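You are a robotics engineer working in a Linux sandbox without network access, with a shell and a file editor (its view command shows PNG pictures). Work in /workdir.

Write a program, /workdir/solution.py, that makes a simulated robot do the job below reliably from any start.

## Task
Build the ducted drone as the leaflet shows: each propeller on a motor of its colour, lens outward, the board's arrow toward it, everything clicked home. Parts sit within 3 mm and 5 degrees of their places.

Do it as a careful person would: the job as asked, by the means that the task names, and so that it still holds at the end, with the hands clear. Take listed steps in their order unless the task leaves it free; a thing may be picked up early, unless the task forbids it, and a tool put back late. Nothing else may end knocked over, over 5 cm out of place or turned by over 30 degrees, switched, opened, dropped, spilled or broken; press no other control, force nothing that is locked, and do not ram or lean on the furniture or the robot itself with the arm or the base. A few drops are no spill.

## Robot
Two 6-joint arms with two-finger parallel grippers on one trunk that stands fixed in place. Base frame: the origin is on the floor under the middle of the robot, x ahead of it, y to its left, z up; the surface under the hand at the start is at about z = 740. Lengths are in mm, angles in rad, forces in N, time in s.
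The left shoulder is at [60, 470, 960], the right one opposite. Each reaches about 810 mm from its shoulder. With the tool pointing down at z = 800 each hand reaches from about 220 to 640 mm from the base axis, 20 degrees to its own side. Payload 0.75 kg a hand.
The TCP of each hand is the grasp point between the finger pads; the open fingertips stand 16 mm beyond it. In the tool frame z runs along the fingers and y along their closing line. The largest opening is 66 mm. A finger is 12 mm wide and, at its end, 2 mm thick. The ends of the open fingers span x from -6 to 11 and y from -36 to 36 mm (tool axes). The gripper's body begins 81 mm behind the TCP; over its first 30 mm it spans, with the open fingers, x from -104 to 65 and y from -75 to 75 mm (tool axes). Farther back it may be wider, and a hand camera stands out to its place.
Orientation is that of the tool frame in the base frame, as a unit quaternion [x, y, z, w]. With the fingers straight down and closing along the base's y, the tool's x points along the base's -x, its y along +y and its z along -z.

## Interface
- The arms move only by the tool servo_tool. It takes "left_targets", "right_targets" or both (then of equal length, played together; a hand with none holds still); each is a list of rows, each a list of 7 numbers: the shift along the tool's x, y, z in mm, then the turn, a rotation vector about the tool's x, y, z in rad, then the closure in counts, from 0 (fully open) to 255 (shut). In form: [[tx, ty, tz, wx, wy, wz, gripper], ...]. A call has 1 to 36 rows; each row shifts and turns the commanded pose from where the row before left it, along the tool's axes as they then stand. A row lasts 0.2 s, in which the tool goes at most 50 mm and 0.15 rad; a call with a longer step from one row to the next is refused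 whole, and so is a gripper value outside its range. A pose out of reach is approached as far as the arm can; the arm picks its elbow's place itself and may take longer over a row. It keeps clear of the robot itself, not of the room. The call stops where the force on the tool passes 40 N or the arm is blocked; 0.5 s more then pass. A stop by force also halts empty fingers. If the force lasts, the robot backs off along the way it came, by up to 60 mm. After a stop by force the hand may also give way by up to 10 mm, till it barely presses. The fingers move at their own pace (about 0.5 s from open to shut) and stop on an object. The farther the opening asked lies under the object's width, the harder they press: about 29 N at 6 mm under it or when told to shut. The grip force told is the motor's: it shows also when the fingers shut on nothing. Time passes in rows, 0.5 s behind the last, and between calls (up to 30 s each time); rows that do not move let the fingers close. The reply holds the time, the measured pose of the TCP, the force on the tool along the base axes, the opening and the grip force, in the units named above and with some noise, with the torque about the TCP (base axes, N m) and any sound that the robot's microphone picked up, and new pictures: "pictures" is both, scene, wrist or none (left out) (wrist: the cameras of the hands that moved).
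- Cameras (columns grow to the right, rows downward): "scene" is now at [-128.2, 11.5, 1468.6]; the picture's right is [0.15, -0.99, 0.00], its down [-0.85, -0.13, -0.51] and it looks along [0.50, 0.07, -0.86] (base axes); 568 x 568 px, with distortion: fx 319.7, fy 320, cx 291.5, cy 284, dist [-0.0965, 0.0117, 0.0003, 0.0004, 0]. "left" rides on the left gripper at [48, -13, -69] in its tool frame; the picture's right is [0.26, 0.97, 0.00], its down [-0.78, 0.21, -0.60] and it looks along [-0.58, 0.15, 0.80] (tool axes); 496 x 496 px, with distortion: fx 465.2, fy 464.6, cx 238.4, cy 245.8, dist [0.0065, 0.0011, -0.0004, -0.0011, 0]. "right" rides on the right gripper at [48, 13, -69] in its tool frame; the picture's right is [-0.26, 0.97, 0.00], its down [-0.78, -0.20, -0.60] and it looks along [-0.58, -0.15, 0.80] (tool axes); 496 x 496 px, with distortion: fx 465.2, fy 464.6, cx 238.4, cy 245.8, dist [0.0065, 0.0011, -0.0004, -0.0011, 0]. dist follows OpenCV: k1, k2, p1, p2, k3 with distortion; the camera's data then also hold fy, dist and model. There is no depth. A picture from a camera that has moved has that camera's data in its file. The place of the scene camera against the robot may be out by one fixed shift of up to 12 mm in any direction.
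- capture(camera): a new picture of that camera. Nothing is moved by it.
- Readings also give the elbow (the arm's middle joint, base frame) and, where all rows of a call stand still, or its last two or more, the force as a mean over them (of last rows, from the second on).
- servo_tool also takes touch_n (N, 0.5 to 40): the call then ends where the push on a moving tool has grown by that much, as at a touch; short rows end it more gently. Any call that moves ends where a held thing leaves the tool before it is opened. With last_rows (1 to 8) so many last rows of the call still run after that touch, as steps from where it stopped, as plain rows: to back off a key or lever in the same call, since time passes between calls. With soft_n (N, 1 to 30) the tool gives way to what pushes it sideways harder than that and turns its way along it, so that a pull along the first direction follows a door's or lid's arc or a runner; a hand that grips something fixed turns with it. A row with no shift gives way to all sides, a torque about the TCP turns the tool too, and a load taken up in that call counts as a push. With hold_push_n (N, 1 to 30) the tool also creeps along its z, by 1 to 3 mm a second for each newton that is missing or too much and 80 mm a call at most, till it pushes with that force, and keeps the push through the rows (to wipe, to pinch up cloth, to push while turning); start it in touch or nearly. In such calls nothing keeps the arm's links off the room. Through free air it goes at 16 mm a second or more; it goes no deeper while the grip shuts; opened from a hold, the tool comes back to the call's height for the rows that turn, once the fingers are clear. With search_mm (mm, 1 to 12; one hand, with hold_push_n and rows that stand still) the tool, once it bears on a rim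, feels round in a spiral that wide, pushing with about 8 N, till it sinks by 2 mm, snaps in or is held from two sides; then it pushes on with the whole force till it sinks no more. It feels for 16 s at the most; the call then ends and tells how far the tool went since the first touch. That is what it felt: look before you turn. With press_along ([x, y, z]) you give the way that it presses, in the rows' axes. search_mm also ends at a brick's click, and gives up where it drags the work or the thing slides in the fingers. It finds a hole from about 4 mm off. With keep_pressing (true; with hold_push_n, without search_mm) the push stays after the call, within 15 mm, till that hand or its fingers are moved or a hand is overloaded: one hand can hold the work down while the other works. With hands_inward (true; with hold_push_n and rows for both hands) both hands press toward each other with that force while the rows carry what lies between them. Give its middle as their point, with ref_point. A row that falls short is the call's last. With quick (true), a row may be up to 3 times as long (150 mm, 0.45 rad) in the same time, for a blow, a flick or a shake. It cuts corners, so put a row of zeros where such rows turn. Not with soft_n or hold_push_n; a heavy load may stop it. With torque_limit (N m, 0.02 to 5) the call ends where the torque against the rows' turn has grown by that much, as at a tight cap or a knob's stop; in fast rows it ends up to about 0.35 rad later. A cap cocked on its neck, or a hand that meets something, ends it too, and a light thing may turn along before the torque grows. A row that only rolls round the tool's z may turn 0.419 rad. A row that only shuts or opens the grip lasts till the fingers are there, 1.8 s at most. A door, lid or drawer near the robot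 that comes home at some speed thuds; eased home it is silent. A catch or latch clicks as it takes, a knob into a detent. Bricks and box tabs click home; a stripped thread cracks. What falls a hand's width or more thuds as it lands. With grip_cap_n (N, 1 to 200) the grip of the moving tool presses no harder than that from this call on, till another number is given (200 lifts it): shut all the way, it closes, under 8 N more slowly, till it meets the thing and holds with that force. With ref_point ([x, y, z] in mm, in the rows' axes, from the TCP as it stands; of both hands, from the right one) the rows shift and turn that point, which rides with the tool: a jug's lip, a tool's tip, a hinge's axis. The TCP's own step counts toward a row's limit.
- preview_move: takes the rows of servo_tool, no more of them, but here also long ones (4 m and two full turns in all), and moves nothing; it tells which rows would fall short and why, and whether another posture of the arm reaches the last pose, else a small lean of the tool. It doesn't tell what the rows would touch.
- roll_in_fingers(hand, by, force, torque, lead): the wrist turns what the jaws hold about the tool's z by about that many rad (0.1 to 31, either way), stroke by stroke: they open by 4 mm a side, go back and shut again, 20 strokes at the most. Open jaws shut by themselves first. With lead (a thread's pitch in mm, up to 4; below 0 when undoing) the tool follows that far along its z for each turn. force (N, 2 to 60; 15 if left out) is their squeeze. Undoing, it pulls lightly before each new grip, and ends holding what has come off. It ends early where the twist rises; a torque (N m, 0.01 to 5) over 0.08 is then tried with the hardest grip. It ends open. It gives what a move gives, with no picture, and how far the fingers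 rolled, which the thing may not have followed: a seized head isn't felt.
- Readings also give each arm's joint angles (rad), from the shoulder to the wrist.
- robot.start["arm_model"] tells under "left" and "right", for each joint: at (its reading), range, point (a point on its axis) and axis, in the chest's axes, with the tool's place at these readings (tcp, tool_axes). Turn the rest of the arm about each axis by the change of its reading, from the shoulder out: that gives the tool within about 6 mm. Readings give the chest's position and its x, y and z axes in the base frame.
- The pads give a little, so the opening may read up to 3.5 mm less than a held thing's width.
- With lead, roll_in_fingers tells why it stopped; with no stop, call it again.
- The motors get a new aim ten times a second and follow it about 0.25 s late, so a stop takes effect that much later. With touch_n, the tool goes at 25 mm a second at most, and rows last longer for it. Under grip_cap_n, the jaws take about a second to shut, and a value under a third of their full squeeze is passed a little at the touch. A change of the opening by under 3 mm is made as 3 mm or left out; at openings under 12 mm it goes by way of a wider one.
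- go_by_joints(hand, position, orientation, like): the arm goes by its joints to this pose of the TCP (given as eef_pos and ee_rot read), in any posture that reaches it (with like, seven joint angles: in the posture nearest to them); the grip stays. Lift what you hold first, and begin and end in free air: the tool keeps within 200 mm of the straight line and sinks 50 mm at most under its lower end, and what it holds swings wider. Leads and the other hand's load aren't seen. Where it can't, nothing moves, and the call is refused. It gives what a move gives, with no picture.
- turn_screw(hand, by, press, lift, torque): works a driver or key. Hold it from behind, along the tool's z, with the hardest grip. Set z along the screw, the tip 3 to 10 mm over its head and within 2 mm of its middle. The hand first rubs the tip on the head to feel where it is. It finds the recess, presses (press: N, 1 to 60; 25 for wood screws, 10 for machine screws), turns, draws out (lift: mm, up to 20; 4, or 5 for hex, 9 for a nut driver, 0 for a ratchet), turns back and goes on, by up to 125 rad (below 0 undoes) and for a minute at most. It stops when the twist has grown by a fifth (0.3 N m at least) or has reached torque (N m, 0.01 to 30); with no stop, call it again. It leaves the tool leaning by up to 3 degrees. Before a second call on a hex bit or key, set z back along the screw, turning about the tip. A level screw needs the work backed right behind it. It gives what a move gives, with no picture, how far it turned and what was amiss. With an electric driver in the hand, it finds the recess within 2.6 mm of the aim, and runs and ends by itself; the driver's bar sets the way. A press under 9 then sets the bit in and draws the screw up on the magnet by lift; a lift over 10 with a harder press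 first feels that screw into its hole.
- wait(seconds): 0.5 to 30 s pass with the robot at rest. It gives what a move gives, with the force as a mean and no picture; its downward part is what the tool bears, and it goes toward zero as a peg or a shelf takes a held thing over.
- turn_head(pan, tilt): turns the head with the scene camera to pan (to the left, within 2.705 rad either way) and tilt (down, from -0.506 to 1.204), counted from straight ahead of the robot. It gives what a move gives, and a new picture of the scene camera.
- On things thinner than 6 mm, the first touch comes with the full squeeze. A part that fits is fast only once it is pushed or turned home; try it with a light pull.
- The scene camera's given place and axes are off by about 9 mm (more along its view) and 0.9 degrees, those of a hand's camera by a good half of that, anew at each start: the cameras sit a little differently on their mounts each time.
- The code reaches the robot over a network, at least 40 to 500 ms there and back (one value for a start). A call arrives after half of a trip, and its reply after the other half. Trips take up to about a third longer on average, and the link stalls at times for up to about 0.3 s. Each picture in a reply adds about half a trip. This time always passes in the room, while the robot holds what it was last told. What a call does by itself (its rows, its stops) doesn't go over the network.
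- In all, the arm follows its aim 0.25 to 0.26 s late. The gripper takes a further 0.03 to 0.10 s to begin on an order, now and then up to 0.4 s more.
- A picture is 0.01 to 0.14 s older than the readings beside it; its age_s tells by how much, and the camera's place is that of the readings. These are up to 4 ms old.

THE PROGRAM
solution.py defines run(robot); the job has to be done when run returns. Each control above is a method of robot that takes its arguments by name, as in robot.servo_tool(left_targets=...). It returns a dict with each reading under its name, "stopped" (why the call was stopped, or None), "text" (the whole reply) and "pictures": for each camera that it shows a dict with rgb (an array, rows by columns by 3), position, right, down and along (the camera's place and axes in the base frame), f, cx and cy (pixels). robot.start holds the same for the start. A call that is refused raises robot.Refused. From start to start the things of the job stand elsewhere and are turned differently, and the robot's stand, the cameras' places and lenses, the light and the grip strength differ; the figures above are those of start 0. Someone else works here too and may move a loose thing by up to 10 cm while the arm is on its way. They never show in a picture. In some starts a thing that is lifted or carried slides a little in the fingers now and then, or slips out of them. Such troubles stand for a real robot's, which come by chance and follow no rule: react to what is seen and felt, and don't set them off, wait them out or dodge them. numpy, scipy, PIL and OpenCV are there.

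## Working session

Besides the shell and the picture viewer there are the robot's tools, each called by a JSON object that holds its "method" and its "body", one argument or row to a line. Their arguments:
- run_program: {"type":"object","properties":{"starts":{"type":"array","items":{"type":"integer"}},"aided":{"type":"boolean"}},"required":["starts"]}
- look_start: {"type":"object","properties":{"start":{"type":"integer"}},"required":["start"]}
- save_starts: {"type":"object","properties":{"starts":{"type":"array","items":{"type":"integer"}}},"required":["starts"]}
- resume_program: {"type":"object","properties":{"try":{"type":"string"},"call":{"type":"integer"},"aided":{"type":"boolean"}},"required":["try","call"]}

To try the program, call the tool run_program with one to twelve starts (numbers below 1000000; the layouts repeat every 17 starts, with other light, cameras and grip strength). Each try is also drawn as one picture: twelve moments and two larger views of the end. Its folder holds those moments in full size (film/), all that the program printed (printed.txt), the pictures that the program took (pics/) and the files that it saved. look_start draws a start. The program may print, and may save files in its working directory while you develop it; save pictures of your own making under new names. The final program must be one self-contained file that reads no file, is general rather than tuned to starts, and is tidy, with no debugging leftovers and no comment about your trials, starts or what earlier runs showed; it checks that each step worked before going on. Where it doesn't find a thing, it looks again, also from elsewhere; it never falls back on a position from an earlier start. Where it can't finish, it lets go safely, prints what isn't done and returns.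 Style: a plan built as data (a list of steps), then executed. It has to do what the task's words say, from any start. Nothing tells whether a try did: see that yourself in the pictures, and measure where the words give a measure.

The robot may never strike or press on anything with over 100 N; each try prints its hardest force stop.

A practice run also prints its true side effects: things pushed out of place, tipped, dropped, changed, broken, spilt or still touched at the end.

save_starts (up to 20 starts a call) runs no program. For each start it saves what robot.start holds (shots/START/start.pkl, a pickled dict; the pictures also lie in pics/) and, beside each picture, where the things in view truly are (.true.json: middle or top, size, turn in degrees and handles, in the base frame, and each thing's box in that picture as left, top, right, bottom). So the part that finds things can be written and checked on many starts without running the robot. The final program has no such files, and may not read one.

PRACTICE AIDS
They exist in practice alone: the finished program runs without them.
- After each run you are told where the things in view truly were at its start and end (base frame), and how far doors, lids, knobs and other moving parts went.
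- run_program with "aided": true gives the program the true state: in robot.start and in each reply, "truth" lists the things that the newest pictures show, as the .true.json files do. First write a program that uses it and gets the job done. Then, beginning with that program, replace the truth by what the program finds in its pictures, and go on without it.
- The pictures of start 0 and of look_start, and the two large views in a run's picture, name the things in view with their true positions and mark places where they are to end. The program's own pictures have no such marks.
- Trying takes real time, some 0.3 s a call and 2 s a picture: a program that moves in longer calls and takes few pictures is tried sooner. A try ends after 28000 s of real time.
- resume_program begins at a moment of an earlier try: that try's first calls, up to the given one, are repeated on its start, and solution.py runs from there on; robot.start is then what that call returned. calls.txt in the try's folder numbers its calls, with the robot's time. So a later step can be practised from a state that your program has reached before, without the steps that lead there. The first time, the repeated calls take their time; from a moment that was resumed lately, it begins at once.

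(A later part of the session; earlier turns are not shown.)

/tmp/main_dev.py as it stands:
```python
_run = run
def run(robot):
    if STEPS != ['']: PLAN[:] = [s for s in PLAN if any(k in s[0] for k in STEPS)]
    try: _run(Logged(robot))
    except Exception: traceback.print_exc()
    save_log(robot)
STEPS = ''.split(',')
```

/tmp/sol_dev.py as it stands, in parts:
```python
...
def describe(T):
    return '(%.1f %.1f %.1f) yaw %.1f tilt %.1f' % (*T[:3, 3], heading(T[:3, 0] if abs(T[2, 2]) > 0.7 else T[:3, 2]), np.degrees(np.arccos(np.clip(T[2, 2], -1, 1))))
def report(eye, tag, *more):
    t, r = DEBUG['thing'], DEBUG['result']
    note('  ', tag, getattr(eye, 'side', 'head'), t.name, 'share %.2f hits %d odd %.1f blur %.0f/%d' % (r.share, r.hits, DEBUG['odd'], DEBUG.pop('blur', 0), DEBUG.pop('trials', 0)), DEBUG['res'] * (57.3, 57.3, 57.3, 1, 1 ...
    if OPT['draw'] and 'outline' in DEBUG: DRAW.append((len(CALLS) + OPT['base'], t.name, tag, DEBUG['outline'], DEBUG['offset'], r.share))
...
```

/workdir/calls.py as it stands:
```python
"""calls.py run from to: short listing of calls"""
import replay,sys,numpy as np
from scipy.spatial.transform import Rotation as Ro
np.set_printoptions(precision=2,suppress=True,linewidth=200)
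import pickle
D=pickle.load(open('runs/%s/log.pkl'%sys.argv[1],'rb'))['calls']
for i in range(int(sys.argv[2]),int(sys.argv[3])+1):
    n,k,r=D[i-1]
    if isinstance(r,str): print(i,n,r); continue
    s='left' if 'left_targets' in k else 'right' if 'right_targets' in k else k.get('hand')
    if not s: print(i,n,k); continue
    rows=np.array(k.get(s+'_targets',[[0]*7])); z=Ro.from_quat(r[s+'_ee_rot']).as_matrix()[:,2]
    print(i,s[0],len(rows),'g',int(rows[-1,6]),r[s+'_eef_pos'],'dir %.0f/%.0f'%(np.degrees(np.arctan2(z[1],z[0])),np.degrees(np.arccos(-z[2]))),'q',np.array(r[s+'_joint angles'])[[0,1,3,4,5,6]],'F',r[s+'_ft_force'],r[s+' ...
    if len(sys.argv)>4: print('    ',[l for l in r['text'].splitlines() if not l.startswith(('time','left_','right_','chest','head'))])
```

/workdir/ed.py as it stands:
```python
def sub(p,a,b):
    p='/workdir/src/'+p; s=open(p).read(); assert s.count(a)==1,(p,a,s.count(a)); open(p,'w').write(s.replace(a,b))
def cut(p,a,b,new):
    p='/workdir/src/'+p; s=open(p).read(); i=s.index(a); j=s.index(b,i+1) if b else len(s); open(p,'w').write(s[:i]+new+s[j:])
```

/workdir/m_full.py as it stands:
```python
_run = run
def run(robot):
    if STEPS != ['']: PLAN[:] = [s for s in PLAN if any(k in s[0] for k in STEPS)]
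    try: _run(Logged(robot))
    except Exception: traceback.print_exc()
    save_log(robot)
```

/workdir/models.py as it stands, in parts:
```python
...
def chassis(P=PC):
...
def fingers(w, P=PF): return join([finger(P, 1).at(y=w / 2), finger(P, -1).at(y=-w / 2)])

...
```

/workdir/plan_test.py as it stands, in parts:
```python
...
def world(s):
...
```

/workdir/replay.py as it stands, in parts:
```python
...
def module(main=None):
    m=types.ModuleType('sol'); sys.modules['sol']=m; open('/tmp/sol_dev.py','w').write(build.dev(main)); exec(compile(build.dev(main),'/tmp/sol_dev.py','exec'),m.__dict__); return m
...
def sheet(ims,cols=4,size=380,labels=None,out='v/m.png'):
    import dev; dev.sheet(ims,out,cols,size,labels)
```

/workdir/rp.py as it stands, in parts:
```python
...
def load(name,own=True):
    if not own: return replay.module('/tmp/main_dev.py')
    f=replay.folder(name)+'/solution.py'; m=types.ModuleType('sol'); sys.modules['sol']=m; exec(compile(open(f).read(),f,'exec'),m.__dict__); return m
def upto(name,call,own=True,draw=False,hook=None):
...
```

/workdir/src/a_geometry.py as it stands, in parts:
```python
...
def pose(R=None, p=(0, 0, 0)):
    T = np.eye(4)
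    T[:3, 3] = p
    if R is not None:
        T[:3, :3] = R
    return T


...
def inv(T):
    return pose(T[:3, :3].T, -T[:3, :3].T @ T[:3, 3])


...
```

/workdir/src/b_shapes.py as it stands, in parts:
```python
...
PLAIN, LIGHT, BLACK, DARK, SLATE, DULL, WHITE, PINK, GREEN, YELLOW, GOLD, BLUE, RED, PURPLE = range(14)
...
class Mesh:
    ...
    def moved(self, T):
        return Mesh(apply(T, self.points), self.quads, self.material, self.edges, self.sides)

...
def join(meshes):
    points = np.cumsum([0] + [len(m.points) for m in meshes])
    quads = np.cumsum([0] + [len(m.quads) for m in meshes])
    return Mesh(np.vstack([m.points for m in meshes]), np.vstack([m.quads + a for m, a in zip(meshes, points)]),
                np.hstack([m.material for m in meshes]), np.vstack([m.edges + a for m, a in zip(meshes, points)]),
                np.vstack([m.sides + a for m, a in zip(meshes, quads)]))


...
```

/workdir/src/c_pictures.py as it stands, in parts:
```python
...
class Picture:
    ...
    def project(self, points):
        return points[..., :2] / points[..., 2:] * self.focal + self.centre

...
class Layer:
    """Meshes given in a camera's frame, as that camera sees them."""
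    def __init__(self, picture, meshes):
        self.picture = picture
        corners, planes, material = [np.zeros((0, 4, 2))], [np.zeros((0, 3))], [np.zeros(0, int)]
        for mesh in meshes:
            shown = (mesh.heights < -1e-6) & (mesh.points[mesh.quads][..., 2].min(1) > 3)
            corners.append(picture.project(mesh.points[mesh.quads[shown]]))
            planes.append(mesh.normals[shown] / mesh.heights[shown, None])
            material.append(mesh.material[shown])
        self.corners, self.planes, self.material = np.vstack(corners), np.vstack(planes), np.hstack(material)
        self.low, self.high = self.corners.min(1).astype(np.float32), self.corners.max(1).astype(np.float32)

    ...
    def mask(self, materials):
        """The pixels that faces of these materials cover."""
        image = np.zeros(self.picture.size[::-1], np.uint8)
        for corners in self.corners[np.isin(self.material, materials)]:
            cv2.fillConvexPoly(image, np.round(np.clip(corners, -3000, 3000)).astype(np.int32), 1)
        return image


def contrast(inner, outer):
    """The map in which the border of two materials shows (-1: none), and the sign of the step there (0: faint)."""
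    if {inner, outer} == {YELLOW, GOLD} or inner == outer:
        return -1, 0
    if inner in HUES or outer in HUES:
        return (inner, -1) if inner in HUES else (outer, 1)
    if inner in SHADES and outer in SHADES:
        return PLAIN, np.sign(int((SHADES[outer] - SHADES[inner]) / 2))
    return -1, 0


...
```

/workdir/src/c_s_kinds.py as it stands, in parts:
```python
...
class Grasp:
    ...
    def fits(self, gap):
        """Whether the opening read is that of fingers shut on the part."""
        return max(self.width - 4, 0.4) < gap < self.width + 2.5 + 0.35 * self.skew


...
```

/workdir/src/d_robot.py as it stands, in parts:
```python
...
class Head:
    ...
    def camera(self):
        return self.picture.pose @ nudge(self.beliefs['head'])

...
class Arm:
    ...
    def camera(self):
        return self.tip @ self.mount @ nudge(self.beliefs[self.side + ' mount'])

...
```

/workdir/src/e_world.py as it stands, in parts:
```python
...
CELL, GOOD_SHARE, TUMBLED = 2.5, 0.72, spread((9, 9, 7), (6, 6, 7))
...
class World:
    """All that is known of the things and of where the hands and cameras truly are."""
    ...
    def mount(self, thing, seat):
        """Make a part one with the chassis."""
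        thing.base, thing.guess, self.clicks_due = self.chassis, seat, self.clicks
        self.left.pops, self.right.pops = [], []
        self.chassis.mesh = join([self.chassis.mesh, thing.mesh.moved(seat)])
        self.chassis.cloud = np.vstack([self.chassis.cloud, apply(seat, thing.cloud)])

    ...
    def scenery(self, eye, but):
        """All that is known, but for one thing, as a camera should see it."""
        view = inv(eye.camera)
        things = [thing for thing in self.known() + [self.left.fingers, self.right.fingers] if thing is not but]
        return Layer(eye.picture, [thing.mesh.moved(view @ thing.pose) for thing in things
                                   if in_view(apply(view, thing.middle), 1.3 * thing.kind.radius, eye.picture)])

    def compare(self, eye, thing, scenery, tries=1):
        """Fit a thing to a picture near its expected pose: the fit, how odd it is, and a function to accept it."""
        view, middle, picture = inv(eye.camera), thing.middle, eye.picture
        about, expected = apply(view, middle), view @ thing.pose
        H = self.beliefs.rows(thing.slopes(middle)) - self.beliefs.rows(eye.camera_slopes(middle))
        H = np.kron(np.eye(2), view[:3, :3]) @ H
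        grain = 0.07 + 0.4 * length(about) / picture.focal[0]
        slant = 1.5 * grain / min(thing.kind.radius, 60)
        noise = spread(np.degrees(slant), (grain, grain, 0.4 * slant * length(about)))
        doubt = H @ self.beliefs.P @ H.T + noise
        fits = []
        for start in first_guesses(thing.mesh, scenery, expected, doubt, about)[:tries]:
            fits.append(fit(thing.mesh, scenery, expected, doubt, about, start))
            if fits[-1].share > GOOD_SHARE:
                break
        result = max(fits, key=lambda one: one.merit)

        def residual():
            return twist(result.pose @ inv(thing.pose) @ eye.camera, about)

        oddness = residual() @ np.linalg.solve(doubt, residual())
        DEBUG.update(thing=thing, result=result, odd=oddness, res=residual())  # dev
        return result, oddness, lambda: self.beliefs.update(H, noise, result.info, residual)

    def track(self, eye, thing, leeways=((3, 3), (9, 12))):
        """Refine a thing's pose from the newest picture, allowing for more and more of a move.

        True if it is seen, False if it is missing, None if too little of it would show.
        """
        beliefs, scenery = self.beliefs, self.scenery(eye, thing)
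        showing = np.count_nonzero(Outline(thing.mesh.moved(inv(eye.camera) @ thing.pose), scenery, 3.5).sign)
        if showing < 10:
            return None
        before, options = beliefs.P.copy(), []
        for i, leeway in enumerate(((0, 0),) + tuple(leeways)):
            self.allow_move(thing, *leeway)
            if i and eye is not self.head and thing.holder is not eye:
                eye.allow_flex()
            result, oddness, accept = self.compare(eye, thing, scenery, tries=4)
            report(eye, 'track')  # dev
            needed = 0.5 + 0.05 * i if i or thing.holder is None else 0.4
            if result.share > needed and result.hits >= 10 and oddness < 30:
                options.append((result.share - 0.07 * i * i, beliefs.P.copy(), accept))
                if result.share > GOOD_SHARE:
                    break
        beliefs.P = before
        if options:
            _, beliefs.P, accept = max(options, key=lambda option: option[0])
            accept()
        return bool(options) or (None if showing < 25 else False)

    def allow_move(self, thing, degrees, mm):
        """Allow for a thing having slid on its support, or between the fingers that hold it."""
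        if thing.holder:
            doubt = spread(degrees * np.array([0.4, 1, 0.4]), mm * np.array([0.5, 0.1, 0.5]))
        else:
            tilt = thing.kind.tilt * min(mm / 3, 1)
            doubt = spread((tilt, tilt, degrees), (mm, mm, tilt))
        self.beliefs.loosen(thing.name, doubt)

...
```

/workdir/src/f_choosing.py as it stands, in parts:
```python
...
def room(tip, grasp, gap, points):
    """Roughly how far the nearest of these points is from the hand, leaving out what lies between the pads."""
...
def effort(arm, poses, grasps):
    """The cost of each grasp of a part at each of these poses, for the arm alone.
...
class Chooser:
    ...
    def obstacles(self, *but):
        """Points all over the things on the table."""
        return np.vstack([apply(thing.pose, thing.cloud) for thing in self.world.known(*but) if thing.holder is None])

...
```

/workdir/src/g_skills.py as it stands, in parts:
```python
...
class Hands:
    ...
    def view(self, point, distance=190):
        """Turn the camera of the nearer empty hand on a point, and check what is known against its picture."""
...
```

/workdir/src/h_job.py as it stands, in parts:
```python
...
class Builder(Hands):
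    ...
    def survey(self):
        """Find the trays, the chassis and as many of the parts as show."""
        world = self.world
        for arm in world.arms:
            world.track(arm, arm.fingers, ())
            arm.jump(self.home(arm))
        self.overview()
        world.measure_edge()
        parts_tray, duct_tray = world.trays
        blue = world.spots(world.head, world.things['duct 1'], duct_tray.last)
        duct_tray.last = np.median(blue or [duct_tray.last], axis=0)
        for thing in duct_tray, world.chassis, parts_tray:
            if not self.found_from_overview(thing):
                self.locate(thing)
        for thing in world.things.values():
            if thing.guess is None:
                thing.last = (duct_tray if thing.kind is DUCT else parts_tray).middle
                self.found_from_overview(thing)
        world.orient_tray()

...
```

View /workdir/v/a.png

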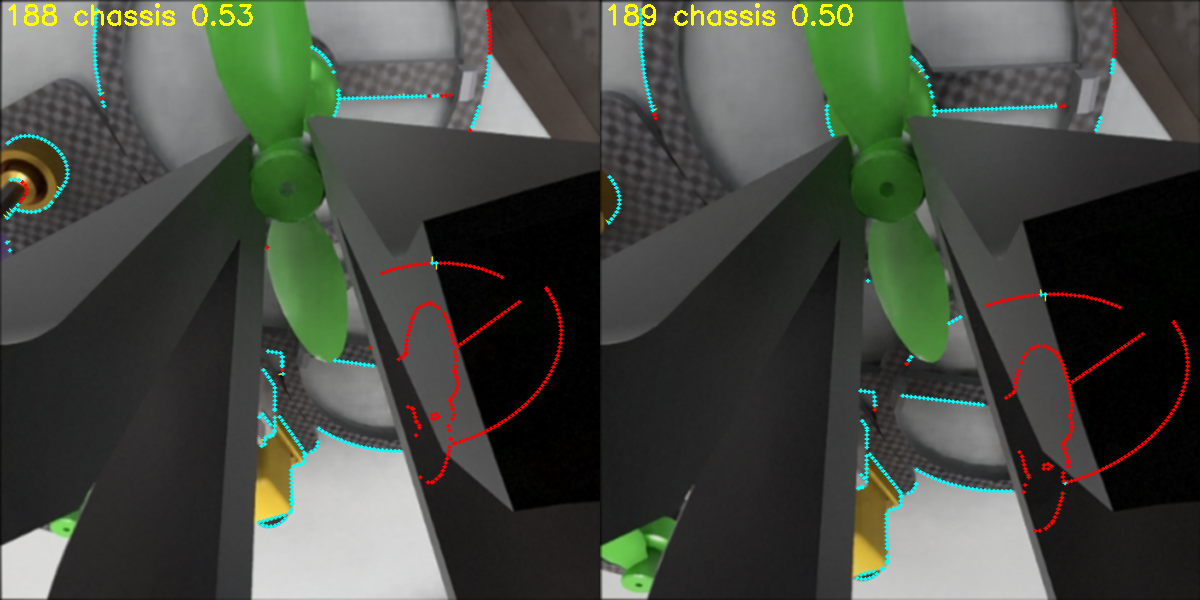

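View /workdir/v/m.png

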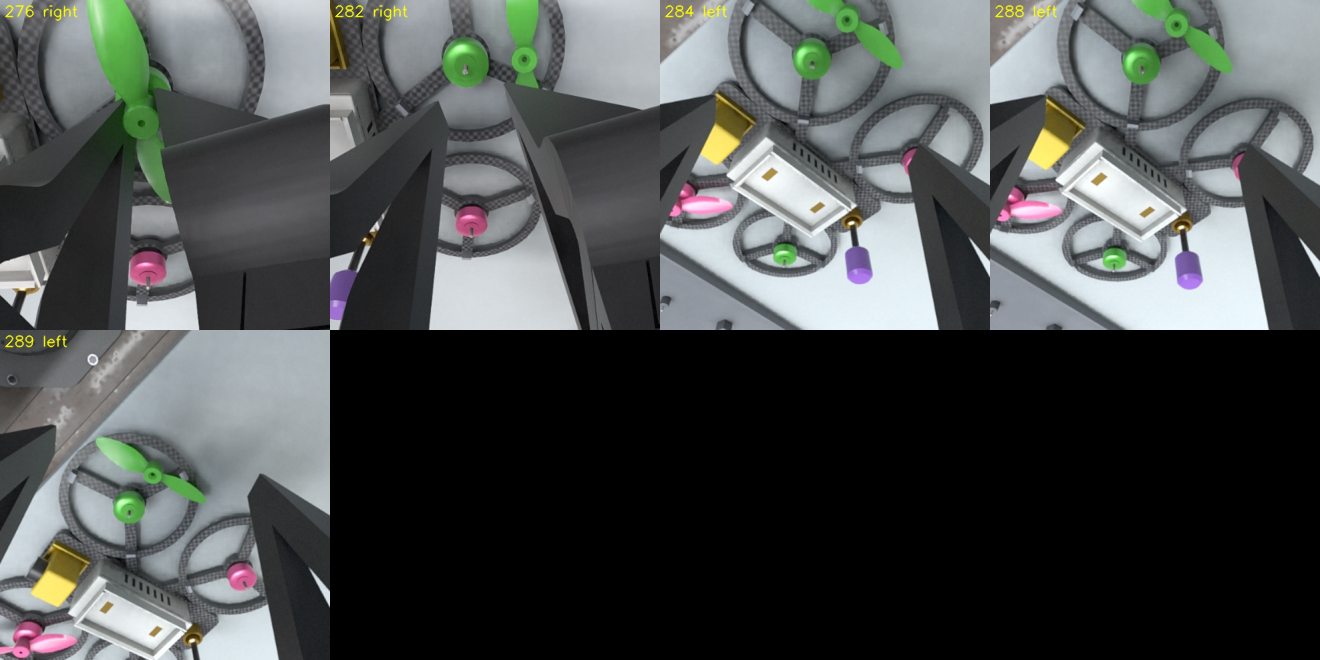

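```bash
cd /workdir; cat > t25.py <<'E'
import rp,replay,sys,numpy as np,cv2,pickle
name=sys.argv[1]; calls=list(map(int,sys.argv[2].split(','))); out=[]
def hook(S,i):
    if i in calls:
        w=S.OPT['b'].world; arm=max(w.arms,key=lambda a:a.picture.fresh); view=S.inv(arm.camera); p=arm.picture
        m=S.Layer(p,[arm.fingers.mesh.moved(view@arm.fingers.pose)]).mask(list(range(14)))
        img=np.clip(255*(p.rgb/255)**0.55,0,255).astype(np.uint8); img[m>0,2]=np.minimum(img[m>0,2].astype(int)+70,255)
        out.append(img); print(name,i,arm.side,'gap',arm.gap,'mount',(S.inv(arm.tip)@arm.camera)[:3,3],'given',arm.mount[:3,3],w.beliefs[arm.side+' mount']*S.DEG)
        pickle.dump(dict(rgb=p.rgb,K=p.K,cam=S.inv(arm.tip)@arm.camera,gap=arm.gap),open('/tmp/f_%s_%d.pkl'%(name,i),'wb'))
rp.upto(name,max(calls)+1,hook=hook); pickle.dump(out,open('/tmp/o_%s.pkl'%name,'wb'))
E
(python t25.py 026_start83 189 | grep -v Setback & python t25.py 026_start79 65,276 | grep -v Setback; wait); python - <<'E'
import pickle,replay
replay.sheet(pickle.load(open('/tmp/o_026_start83.pkl','rb'))+pickle.load(open('/tmp/o_026_start79.pkl','rb')),3,450)
E
```

```text
026_start79 65 right gap 26.3 mount [ 40.69  11.98 -85.63] given [ 45.3   12.44 -85.76] [ 0.17  0.64 -0.23  0.73  3.6   2.83]
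026_start79 276 right gap 8.7 mount [ 40.69  12.02 -85.68] given [ 45.3   12.44 -85.76] [ 0.21  0.74 -0.15  0.77  3.62  2.79]
026_start83 189 right gap 8.6 mount [ 32.15   9.1  -77.94] given [ 44.88  12.94 -85.67] [-0.46  0.1  -0.13 -0.43  6.06 14.13]
```

View /workdir/v/m.png

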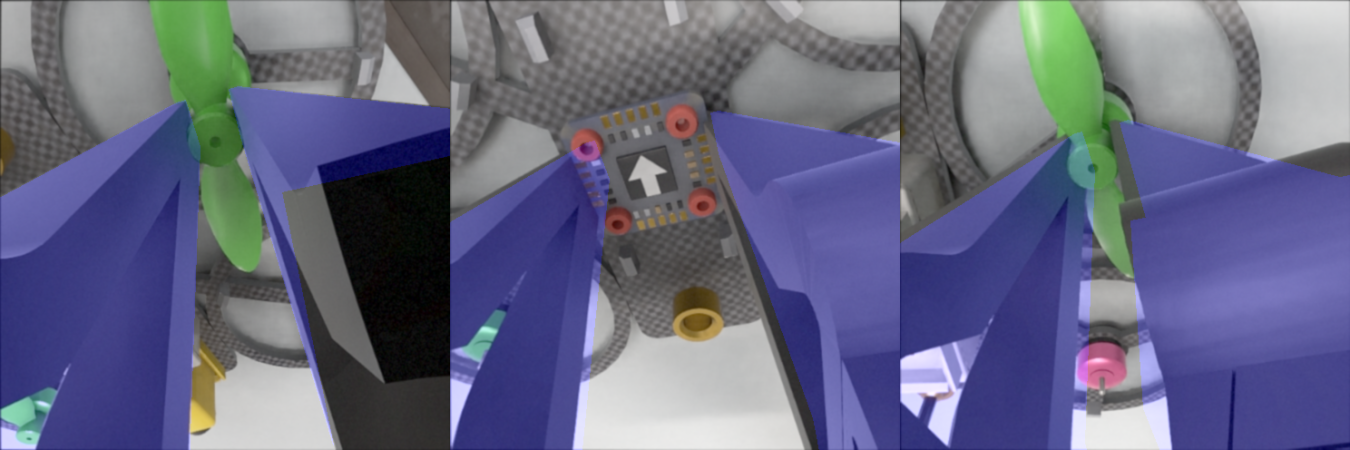

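```bash
cd /workdir; grep "right fingers" runs/026_start79/notes.txt | sed 's/\[ */[/g; s/  */ /g' | cut -c1-110 | head -24; grep "TEXT" runs/026_start79/notes.txt | head -3 | cut -c1-200; awk '$1>=24 && $1<=39' runs/026_start79/notes.txt | grep -v "option\|trim\|turn\|fingers" | sed 's/\[ */[/g; s/  */ /g; s/ blur.*\] / /' | cut -c1-110 | grep -v "share \(0.[789]\|1.0\)" | head -30; python calls.py 026_start79 26 39 | cut -c1-130
```

```text
 0 track right right fingers share 0.84 hits 176 odd 4.3 blur 31/23 [-0.13 -0.9 0.34 -1.6 -3.33 -2.94] (384.8 
 4 track right right fingers share 0.84 hits 176 odd 1.6 blur 0/0 [-0.18 -0.56 0.24 0.04 -0.03 0.03] (553.6 -3
 5 track right right fingers share 0.85 hits 177 odd 1.2 blur 0/0 [-0.12 -0.48 0.18 0.01 -0.01 -0. ] (526.0 -3
 6 track right right fingers share 0.72 hits 149 odd 1.1 blur 0/0 [-0.11 -0.46 0.13 0.01 -0.01 -0.01] (550.8 -
 7 track right right fingers share 0.83 hits 173 odd 0.8 blur 0/0 [-0.1 -0.36 0.16 0.02 -0.02 0.01] (451.2 -24
 8 track right right fingers share 0.85 hits 179 odd 0.9 blur 0/0 [-0.08 -0.39 0.12 0. -0. -0.01] (453.7 -362.
 9 track right right fingers share 0.86 hits 177 odd 0.8 blur 0/0 [-0.07 -0.36 0.13 0. -0.01 0.01] (540.9 -286
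 10 track right right fingers share 0.85 hits 179 odd 0.7 blur 0/0 [-0.06 -0.33 0.14 0.02 -0.01 0.02] (437.1 -
 11 track right right fingers share 0.86 hits 177 odd 0.7 blur 0/0 [-0.06 -0.34 0.14 0.02 -0. 0. ] (365.7 -225
 12 track right right fingers share 0.83 hits 162 odd 0.7 blur 0/0 [-0.03 -0.32 0.13 0.01 -0.02 0.01] (385.0 -
 13 track right right fingers share 0.81 hits 166 odd 0.6 blur 0/0 [-0.05 -0.32 0.12 0.02 0. -0.01] (331.9 -30
 14 track right right fingers share 0.76 hits 150 odd 0.6 blur 0/0 [-0.05 -0.28 0.13 0.02 -0.02 0.03] (440.1 -
 39 track right right fingers share 0.77 hits 154 odd 0.5 blur 0/0 [-0.03 -0.26 0.12 0. -0. -0.04] (531.6 -109
 54 track right right fingers share 0.85 hits 178 odd 0.6 blur 0/0 [-0.06 -0.29 0.14 0.02 -0.01 0. ] (502.2 -2
114 track right right fingers share 0.84 hits 179 odd 0.6 blur 0/0 [-0.05 -0.28 0.14 0.03 -0.01 -0.03] (492.2 
146 track right right fingers share 0.84 hits 168 odd 0.6 blur 0/0 [-0.09 -0.24 0.15 0.05 -0.02 -0.02] (490.4 
161 track right right fingers share 0.84 hits 177 odd 0.8 blur 0/0 [-0.08 -0.24 0.15 0.05 0.01 -0.11] (600.7 -
181 track right right fingers share 0.84 hits 178 odd 0.6 blur 0/0 [-0.04 -0.24 0.15 0.05 -0.01 -0.05] (494.2 
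222 track right right fingers share 0.79 hits 158 odd 0.7 blur 0/0 [-0.04 -0.21 0.18 0.07 -0.02 -0.04] (434.3 
263 track right right fingers share 0.83 hits 173 odd 0.7 blur 0/0 [-0.01 -0.19 0.19 0.07 -0.04 -0.02] (426.6 
 29 TEXT stopped in row 1 (right hand): the force on the tool passed its limit at 40 N (the readings are from after the stop); the commanded pose is now the measured one
156 TEXT heard: snap
177 TEXT heard: snap
 28 align [1.55 0.38 0.27 -0.28 -0.64 -5.31]
 29 TEXT stopped in row 1 (right hand): the force on the tool passed its limit at 40 N (the readings are from 
 29 grip antenna gap 4.90 off [1.82 -0.21 -0.12 -1.11 -1.39 -5.22]
 31 ASTRAY right
 39 track right chassis share 0.05 hits 46 odd 10.8 (577.7 -33.5 741.0) yaw -173.8 tilt 0.6
 39 track right chassis share 0.06 hits 47 odd 31.9 (560.4 -25.3 746.7) yaw -175.2 tilt 1.8
 39 SETBACK the chassis is not where it was 
26 r 3 g 188 [442.6, -137.5, 759.1] dir 87/14 q [0.64 0.73 1.53 0.27 0.74 0.38] F [-11.8, -8.4, 25.6] 17.7 
27 r 3 g 188 [442.6, -137.6, 759.1] dir 87/14 q [0.64 0.73 1.53 0.27 0.74 0.38] F [-9.9, -6.8, 24.9] 17.7 
28 r 1 g 188 [442.6, -137.6, 759.1] dir 87/14 q [0.64 0.73 1.53 0.27 0.74 0.38] F [-9.8, -7.5, 24.9] 17.6 
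29 r 3 g 255 [443.7, -140.7, 758.6] dir 87/13 q [0.64 0.73 1.53 0.27 0.75 0.37] F [-2.8, -1.8, 6.9] 4.9 stopped in row 1 (right ha
30 r 6 g 255 [444.4, -140.4, 777.2] dir 87/14 q [0.64 0.69 1.53 0.26 0.78 0.38] F [2.0, 1.1, -4.5] 3.4 
31 r 6 g 255 [446.3, -137.7, 812.6] dir 85/14 q [0.64 0.62 1.52 0.25 0.85 0.39] F [-0.8, -0.4, -3.5] 3.4 
32 r 4 g 255 [447.6, -137.3, 840.1] dir 84/14 q [0.64 0.58 1.5  0.23 0.91 0.41] F [-1.3, -1.4, -4.2] 3.4 
33 r 1 g 0 [449.6, -136.2, 841.1] dir 83/14 q [0.64 0.58 1.49 0.23 0.91 0.41] F [2.0, 0.9, 1.3] 3.4 
34 r 20 g 255 [504.1, -455.2, 771.7] dir 60/9 q [-0.03  0.58  1.77  0.22  0.73 -0.08] F [2.2, -0.4, 1.6] 3.4 
35 r 8 g 255 [502.8, -456.0, 756.9] dir 57/11 q [-0.04  0.6   1.79  0.26  0.67 -0.13] F [-7.8, -2.3, 28.0] 3.4 
36 r 1 g 255 [502.6, -455.9, 757.4] dir 58/11 q [-0.04  0.6   1.79  0.27  0.67 -0.13] F [-4.0, -0.4, 11.3] 3.4 
37 r 3 g 195 [503.1, -452.2, 758.3] dir 59/11 q [-0.04  0.6   1.79  0.27  0.67 -0.13] F [-6.6, 2.4, 6.0] 14.7 
38 r 7 g 195 [502.2, -454.6, 781.8] dir 64/11 q [-0.04  0.55  1.78  0.25  0.75 -0.1 ] F [-2.2, 0.4, -4.6] 15.4 
39 r 21 g 0 [530.6, -97.3, 811.1] dir 48/10 q [0.66 0.94 0.9  0.04 1.13 0.01] F [1.8, 1.6, 2.0] 66.0 
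```

```bash
cd /workdir; (python t25.py 026_start79 14,54,57 | grep -v Setback & python t25.py 026_start78 14,32,36 | grep -v Setback; wait); python - <<'E'
import pickle,replay
replay.sheet(pickle.load(open('/tmp/o_026_start79.pkl','rb'))+pickle.load(open('/tmp/o_026_start78.pkl','rb')),3,450)
E
```

```text
026_start78 14 right gap 33.9 mount [ 43.23  14.79 -83.39] given [ 45.04  11.92 -85.78] [-0.2  -0.3  -0.06  3.24 -0.6   2.52]
026_start78 32 right gap 27.7 mount [ 43.22  14.79 -83.39] given [ 45.04  11.92 -85.78] [-0.19 -0.3  -0.06  3.24 -0.6   2.53]
026_start78 36 right gap 27.7 mount [ 43.22  14.79 -83.39] given [ 45.04  11.92 -85.78] [-0.19 -0.3  -0.06  3.24 -0.6   2.53]
026_start79 14 right gap 66.0 mount [ 40.66  11.93 -85.65] given [ 45.3   12.44 -85.76] [ 0.18  0.62 -0.26  0.7   3.64  2.85]
026_start79 54 right gap 66.0 mount [ 40.67  11.95 -85.64] given [ 45.3   12.44 -85.76] [ 0.18  0.63 -0.23  0.71  3.62  2.84]
026_start79 57 right gap 26.4 mount [ 40.68  11.95 -85.64] given [ 45.3   12.44 -85.76] [ 0.18  0.64 -0.23  0.71  3.62  2.84]
```

View /workdir/v/m.png

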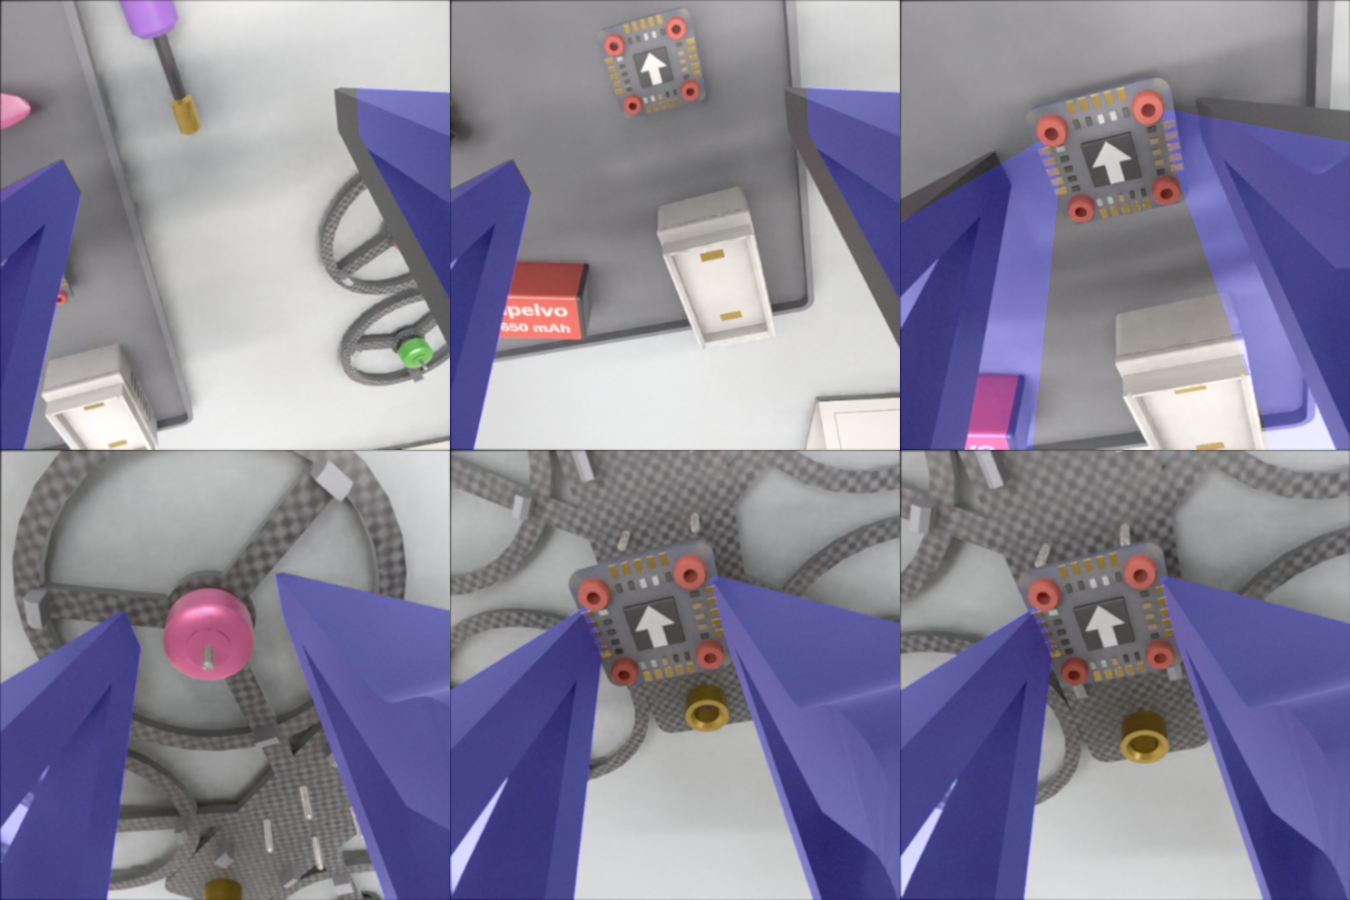

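```bash
cd /workdir; cat > t26.py <<'E'
import sys,glob,replay,numpy as np,pickle,types,time
S=replay.module('/tmp/main_dev.py')
seen={}
for f in sorted(glob.glob('runs/0[012]*/log.pkl')): seen[int(f.split('start')[1].split('/')[0])]=f
bad=0;N=0;T=0;sh=[]
for k in sorted(seen)[int(sys.argv[1])::2]:
    start=pickle.load(open(seen[k],'rb'))['start']; robot=types.SimpleNamespace(start=start)
    for side in 'left','right':
        w=S.World(robot); arm=getattr(w,side); w.track(arm,arm.fingers,()); a=S.DEBUG['result']; xa=w.beliefs[side+' mount'].copy()
        w=S.World(robot); arm=getattr(w,side); t=time.time(); w.calibrate(arm); T+=time.time()-t; xb=w.beliefs[side+' mount'].copy()
        b=w.compare(arm,arm.fingers,w.scenery(arm,arm.fingers))[0]; N+=1; sh.append(b.share)
        if a.share<0.95 or b.share<0.95 or np.abs(xa-xb)[3:].max()>1: print(k,side,'old %.2f %.0f new %.2f %.0f'%(a.share,a.merit,b.share,b.merit),xa[3:],xb[3:])
print(N,'time',T/N,np.percentile(sh,[0,5,25,50]))
E
cat > e1.py <<'E'
from ed import *
W='e_world.py'
sub(W,"scenery, tries=1):","scenery, tries=1, enough=GOOD_SHARE):")
sub(W,"            if fits[-1].share > GOOD_SHARE:\n","            if fits[-1].share > enough:\n")
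sub(W,"    def allow_move(",'''    def calibrate(self, arm):
        """Find where a hand's camera truly sits, from how it sees the open fingers."""
        result, _, accept = self.compare(arm, arm.fingers, self.scenery(arm, arm.fingers), tries=25, enough=0.97)
        report(arm, 'calibrate')  # dev
        if result.share > 0.6:
            accept()

    def allow_move(''')
E
python e1.py; (python t26.py 0 > /tmp/a0 2>&1 &  python t26.py 1  > /tmp/a1 2>&1; wait); cat /tmp/a0 /tmp/a1 | cut -c1-150
```

```text
2 right old 0.94 98 new 0.95 98 [-2.02  3.85  5.36] [-2.02  3.85  5.36]
4 right old 0.94 94 new 0.94 95 [-0.36  0.04  5.59] [-0.36  0.04  5.59]
10 left old 0.94 90 new 0.95 89 [-1.91  4.01 13.01] [-1.91  4.01 13.01]
44 left old 0.91 97 new 0.90 96 [-1.75  7.29  3.99] [-1.75  7.29  4.  ]
68 left old 0.81 73 new 0.97 113 [1.47 4.59 4.57] [-1.59  6.48 -2.92]
76 time 0.31628362128609105 [0.9  0.95 0.97 0.98]
7 right old 0.93 102 new 0.93 101 [-2.22 -2.21 -2.14] [-2.22 -2.21 -2.14]
9 left old 0.95 97 new 0.97 98 [2.01 6.77 4.88] [2.   6.75 4.9 ]
11 right old 0.82 75 new 0.99 123 [5.43 3.16 8.17] [8.42 4.69 2.26]
16 left old 0.94 102 new 0.94 103 [ 0.2  -0.27 -0.55] [ 0.21 -0.27 -0.56]
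32 right old 0.94 108 new 0.94 108 [ -3.28  -4.82 -10.75] [ -3.28  -4.83 -10.74]
49 left old 0.94 103 new 0.94 104 [-0.78  0.64 -5.44] [-0.79  0.62 -5.43]
79 right old 0.84 87 new 0.97 127 [1.21 3.31 2.92] [ 4.24  5.26 -4.38]
81 right old 0.92 108 new 0.92 107 [-3.02 -6.22 -9.07] [-3.01 -6.21 -9.08]
87 left old 0.94 106 new 0.95 106 [ 0.29  2.09 -3.39] [ 0.29  2.1  -3.4 ]
89 right old 0.95 98 new 0.95 101 [-2.58  1.98  1.55] [-2.58  1.96  1.57]
76 time 0.30488791904951396 [0.92 0.94 0.97 0.98]
```

```bash
cd /workdir; cat > e1.py <<'E'
from ed import *
C,W,H='c_pictures.py','e_world.py','h_job.py'
cut(C,"        corners, planes, material = [np.zeros((0, 4, 2))]","def contrast(",'''        corners, planes, material = [np.zeros((0, 4, 3))], [np.zeros((0, 3))], [np.zeros(0, int)]
        for mesh in meshes:
            shown = (mesh.heights < -1e-6) & (mesh.points[mesh.quads, 2].max(1) > 3)
            corners.append(mesh.points[mesh.quads[shown]])
            planes.append(mesh.normals[shown] / mesh.heights[shown, None])
            material.append(mesh.material[shown])
        self.corners, self.planes, self.material = np.vstack(corners), np.vstack(planes), np.hstack(material)
        self.pixels = picture.project(np.maximum(self.corners, (-np.inf, -np.inf, 0.01))).astype(np.float32)
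        self.low, self.high = self.pixels.min(1), self.pixels.max(1)

    def behind(self, pixels):
        """Material and depth at each pixel; the table lies behind everything."""
        material, depth = np.full(len(pixels), LIGHT), np.full(len(pixels), np.inf)
        near = np.nonzero((self.high > pixels.min(0)).all(1) & (self.low < pixels.max(0)).all(1))[0]
        x, y, low, high = *pixels.astype(np.float32).T[..., None], self.low[near], self.high[near]
        p, f = np.nonzero((x >= low[:, 0]) & (x <= high[:, 0]) & (y >= low[:, 1]) & (y <= high[:, 1]))
        rays, walls = self.picture.rays(pixels), np.cross(self.corners[near], np.roll(self.corners[near], -1, axis=1))
        hit = (np.einsum('ijk,ik->ij', walls[f], rays[p]) <= 1e-9).all(1)
        p, f = p[hit], near[f[hit]]
        z = 1 / (self.planes[f] * rays[p]).sum(1)
        order = np.argsort(-z)
        material[p[order]], depth[p[order]] = self.material[f[order]], z[order]
        return material, depth

    def mask(self, materials):
        """The pixels that faces of these materials cover, leaving out faces that reach behind the camera."""
        image = np.zeros(self.picture.size[::-1], np.uint8)
        for corners in self.pixels[np.isin(self.material, materials) & (self.corners[..., 2].min(1) > 3)]:
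            cv2.fillConvexPoly(image, np.round(np.clip(corners, -3000, 3000)).astype(np.int32), 1)
        return image


''')
sub(W,"needed = 0.5 + 0.05 * i if i or thing.holder is None else 0.4","needed = 0.4 if i == 0 and (thing.holder or result.hits > 150) else 0.5 + 0.05 * i")
sub(H,"            world.track(arm, arm.fingers, ())\n","            world.calibrate(arm)\n")
E
python e1.py; cat > t27.py <<'E'
import rp,replay,sys,numpy as np
S,b=rp.upto('026_start79',288); w=b.world; t=w.things['green propeller 1']; c=b.chooser
print(S.describe(t.pose),S.describe(S.inv(w.chassis.pose)@t.pose))
pts=c.obstacles(t)
import collections
R=collections.defaultdict(list)
for g in t.kind.holds:
    tip=t.pose@g.tip; R[(round(g.tip[0,3]),g.gap,g.skew)].append((round(S.room(tip,g,g.gap,pts),1),round(min(float(S.effort(a,[t.pose],[g])[0,0]) for a in w.arms),0)))
for k,v in R.items(): print(k,sorted(v)[::-1][:6])
E
(python t27.py | grep -v Setback & python - <<'E'
import rp,numpy as np,time
t=time.time()
S,b=rp.upto('026_start83',190,own=False)
print('\n'.join(l[:100] for l in S.NOTES if 'chassis' in l and l[:3] in('188','189')),S.NOTES[-1][:100],time.time()-t)
E
wait)
```

```text
(333.4 51.8 745.2) yaw 14.2 tilt 10.9 (47.0 -89.8 4.5) yaw -173.5 tilt 10.8
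(0, 30, 0) [(np.float64(-4.7), 24.0), (np.float64(-5.5), 8.0), (np.float64(-5.6), 2.0), (np.float64(-6.4), 3.0), (np.float64(-6.6), 1.0), (np.float64(-6.9), 3.0)]
(-19, 26, 0) [(np.float64(-0.9), 3.0), (np.float64(-1.1), 1.0), (np.float64(-1.2), 31.0), (np.float64(-1.3), 1.0), (np.float64(-1.5), inf), (np.float64(-1.5), 2.0)]
(19, 26, 0) [(np.float64(-1.9), inf), (np.float64(-3.0), 16.0), (np.float64(-4.0), 5.0), (np.float64(-4.1), 5.0), (np.float64(-4.4), 1.0), (np.float64(-4.6), 2.0)]
(0, 22, 20) [(np.float64(-0.8), 2.0), (np.float64(-0.8), 2.0), (np.float64(-0.9), 3.0), (np.float64(-0.9), 2.0), (np.float64(-1.6), 2.0), (np.float64(-1.8), 2.0)]
73 Setback on the way to fit the canopy: the canopy is not where it was
replay diverges at call 127 servo_tool servo_tool
 126 ASTRAY left 234.57725024223328
```

```bash
cd /workdir && ls && wc -l src/* && cat mk.sh && cat build.py && cat ed.py
```

```text
an2.py
bench.py
blade.py
blade2.py
blade3.py
body.py
body2.py
body3.py
build.py
calls.py
cam.py
dev.py
devtail.py
e1.py
ed.py
heard.py
idlib.py
kin.py
lay.py
m_drop.py
m_flip.py
m_full.py
m_pop.py
m_probe.py
m_steps.py
m_survey.py
mk.sh
models.py
mont.py
nv.sh
obs.py
off.py
old
pfit.py
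pics
plan_test.py
pv.py
replay.py
rp.py
runs
s2.py
shares.py
shots
snap.py
snaps
solution.py
src
st1.py
start0
t1.py
t10.py
t11.py
t12.py
t13.py
t14.py
t15.py
t16.py
t17.py
t18.py
t19.py
t2.py
t20.py
t21.py
t22.py
t23.py
t24.py
t25.py
t26.py
t27.py
t3.py
t4.py
t5.py
t6.py
t7.py
t8.py
t9.py
v
vis.py
   114 src/a_geometry.py
   187 src/b_shapes.py
   238 src/c_pictures.py
   122 src/c_s_kinds.py
   387 src/d_robot.py
   309 src/e_world.py
   270 src/f_choosing.py
   352 src/g_skills.py
   171 src/h_job.py
  2150 total
#!/bin/bash
# mk.sh "step words,comma separated"
(cat m_full.py; echo "STEPS = '$1'.split(',')") > /tmp/main_dev.py && python build.py /tmp/main_dev.py
"""build.py [dev main file]: joins src/*.py into solution.py; with no argument it is the final form."""
import glob,sys,re
def source(): return ''.join(open(f).read() for f in sorted(glob.glob('/workdir/src/*.py')))
def final(): return ''.join(l for l in source().splitlines(True) if not l.rstrip().endswith('# dev')).rstrip('\n')+'\n'
def dev(main=None): return source()+'\n'+open('/workdir/devtail.py').read()+(open(main).read() if main else '')
if __name__=='__main__':
    a=sys.argv[1:]
    open('/workdir/solution.py','w').write(final() if not a else dev(None if a[0]=='dev' else a[0]))
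    compile(open('/workdir/solution.py').read(),'solution.py','exec')
def sub(p,a,b):
    p='/workdir/src/'+p; s=open(p).read(); assert s.count(a)==1,(p,a,s.count(a)); open(p,'w').write(s.replace(a,b))
def cut(p,a,b,new):
    p='/workdir/src/'+p; s=open(p).read(); i=s.index(a); j=s.index(b,i+1) if b else len(s); open(p,'w').write(s[:i]+new+s[j:])
```

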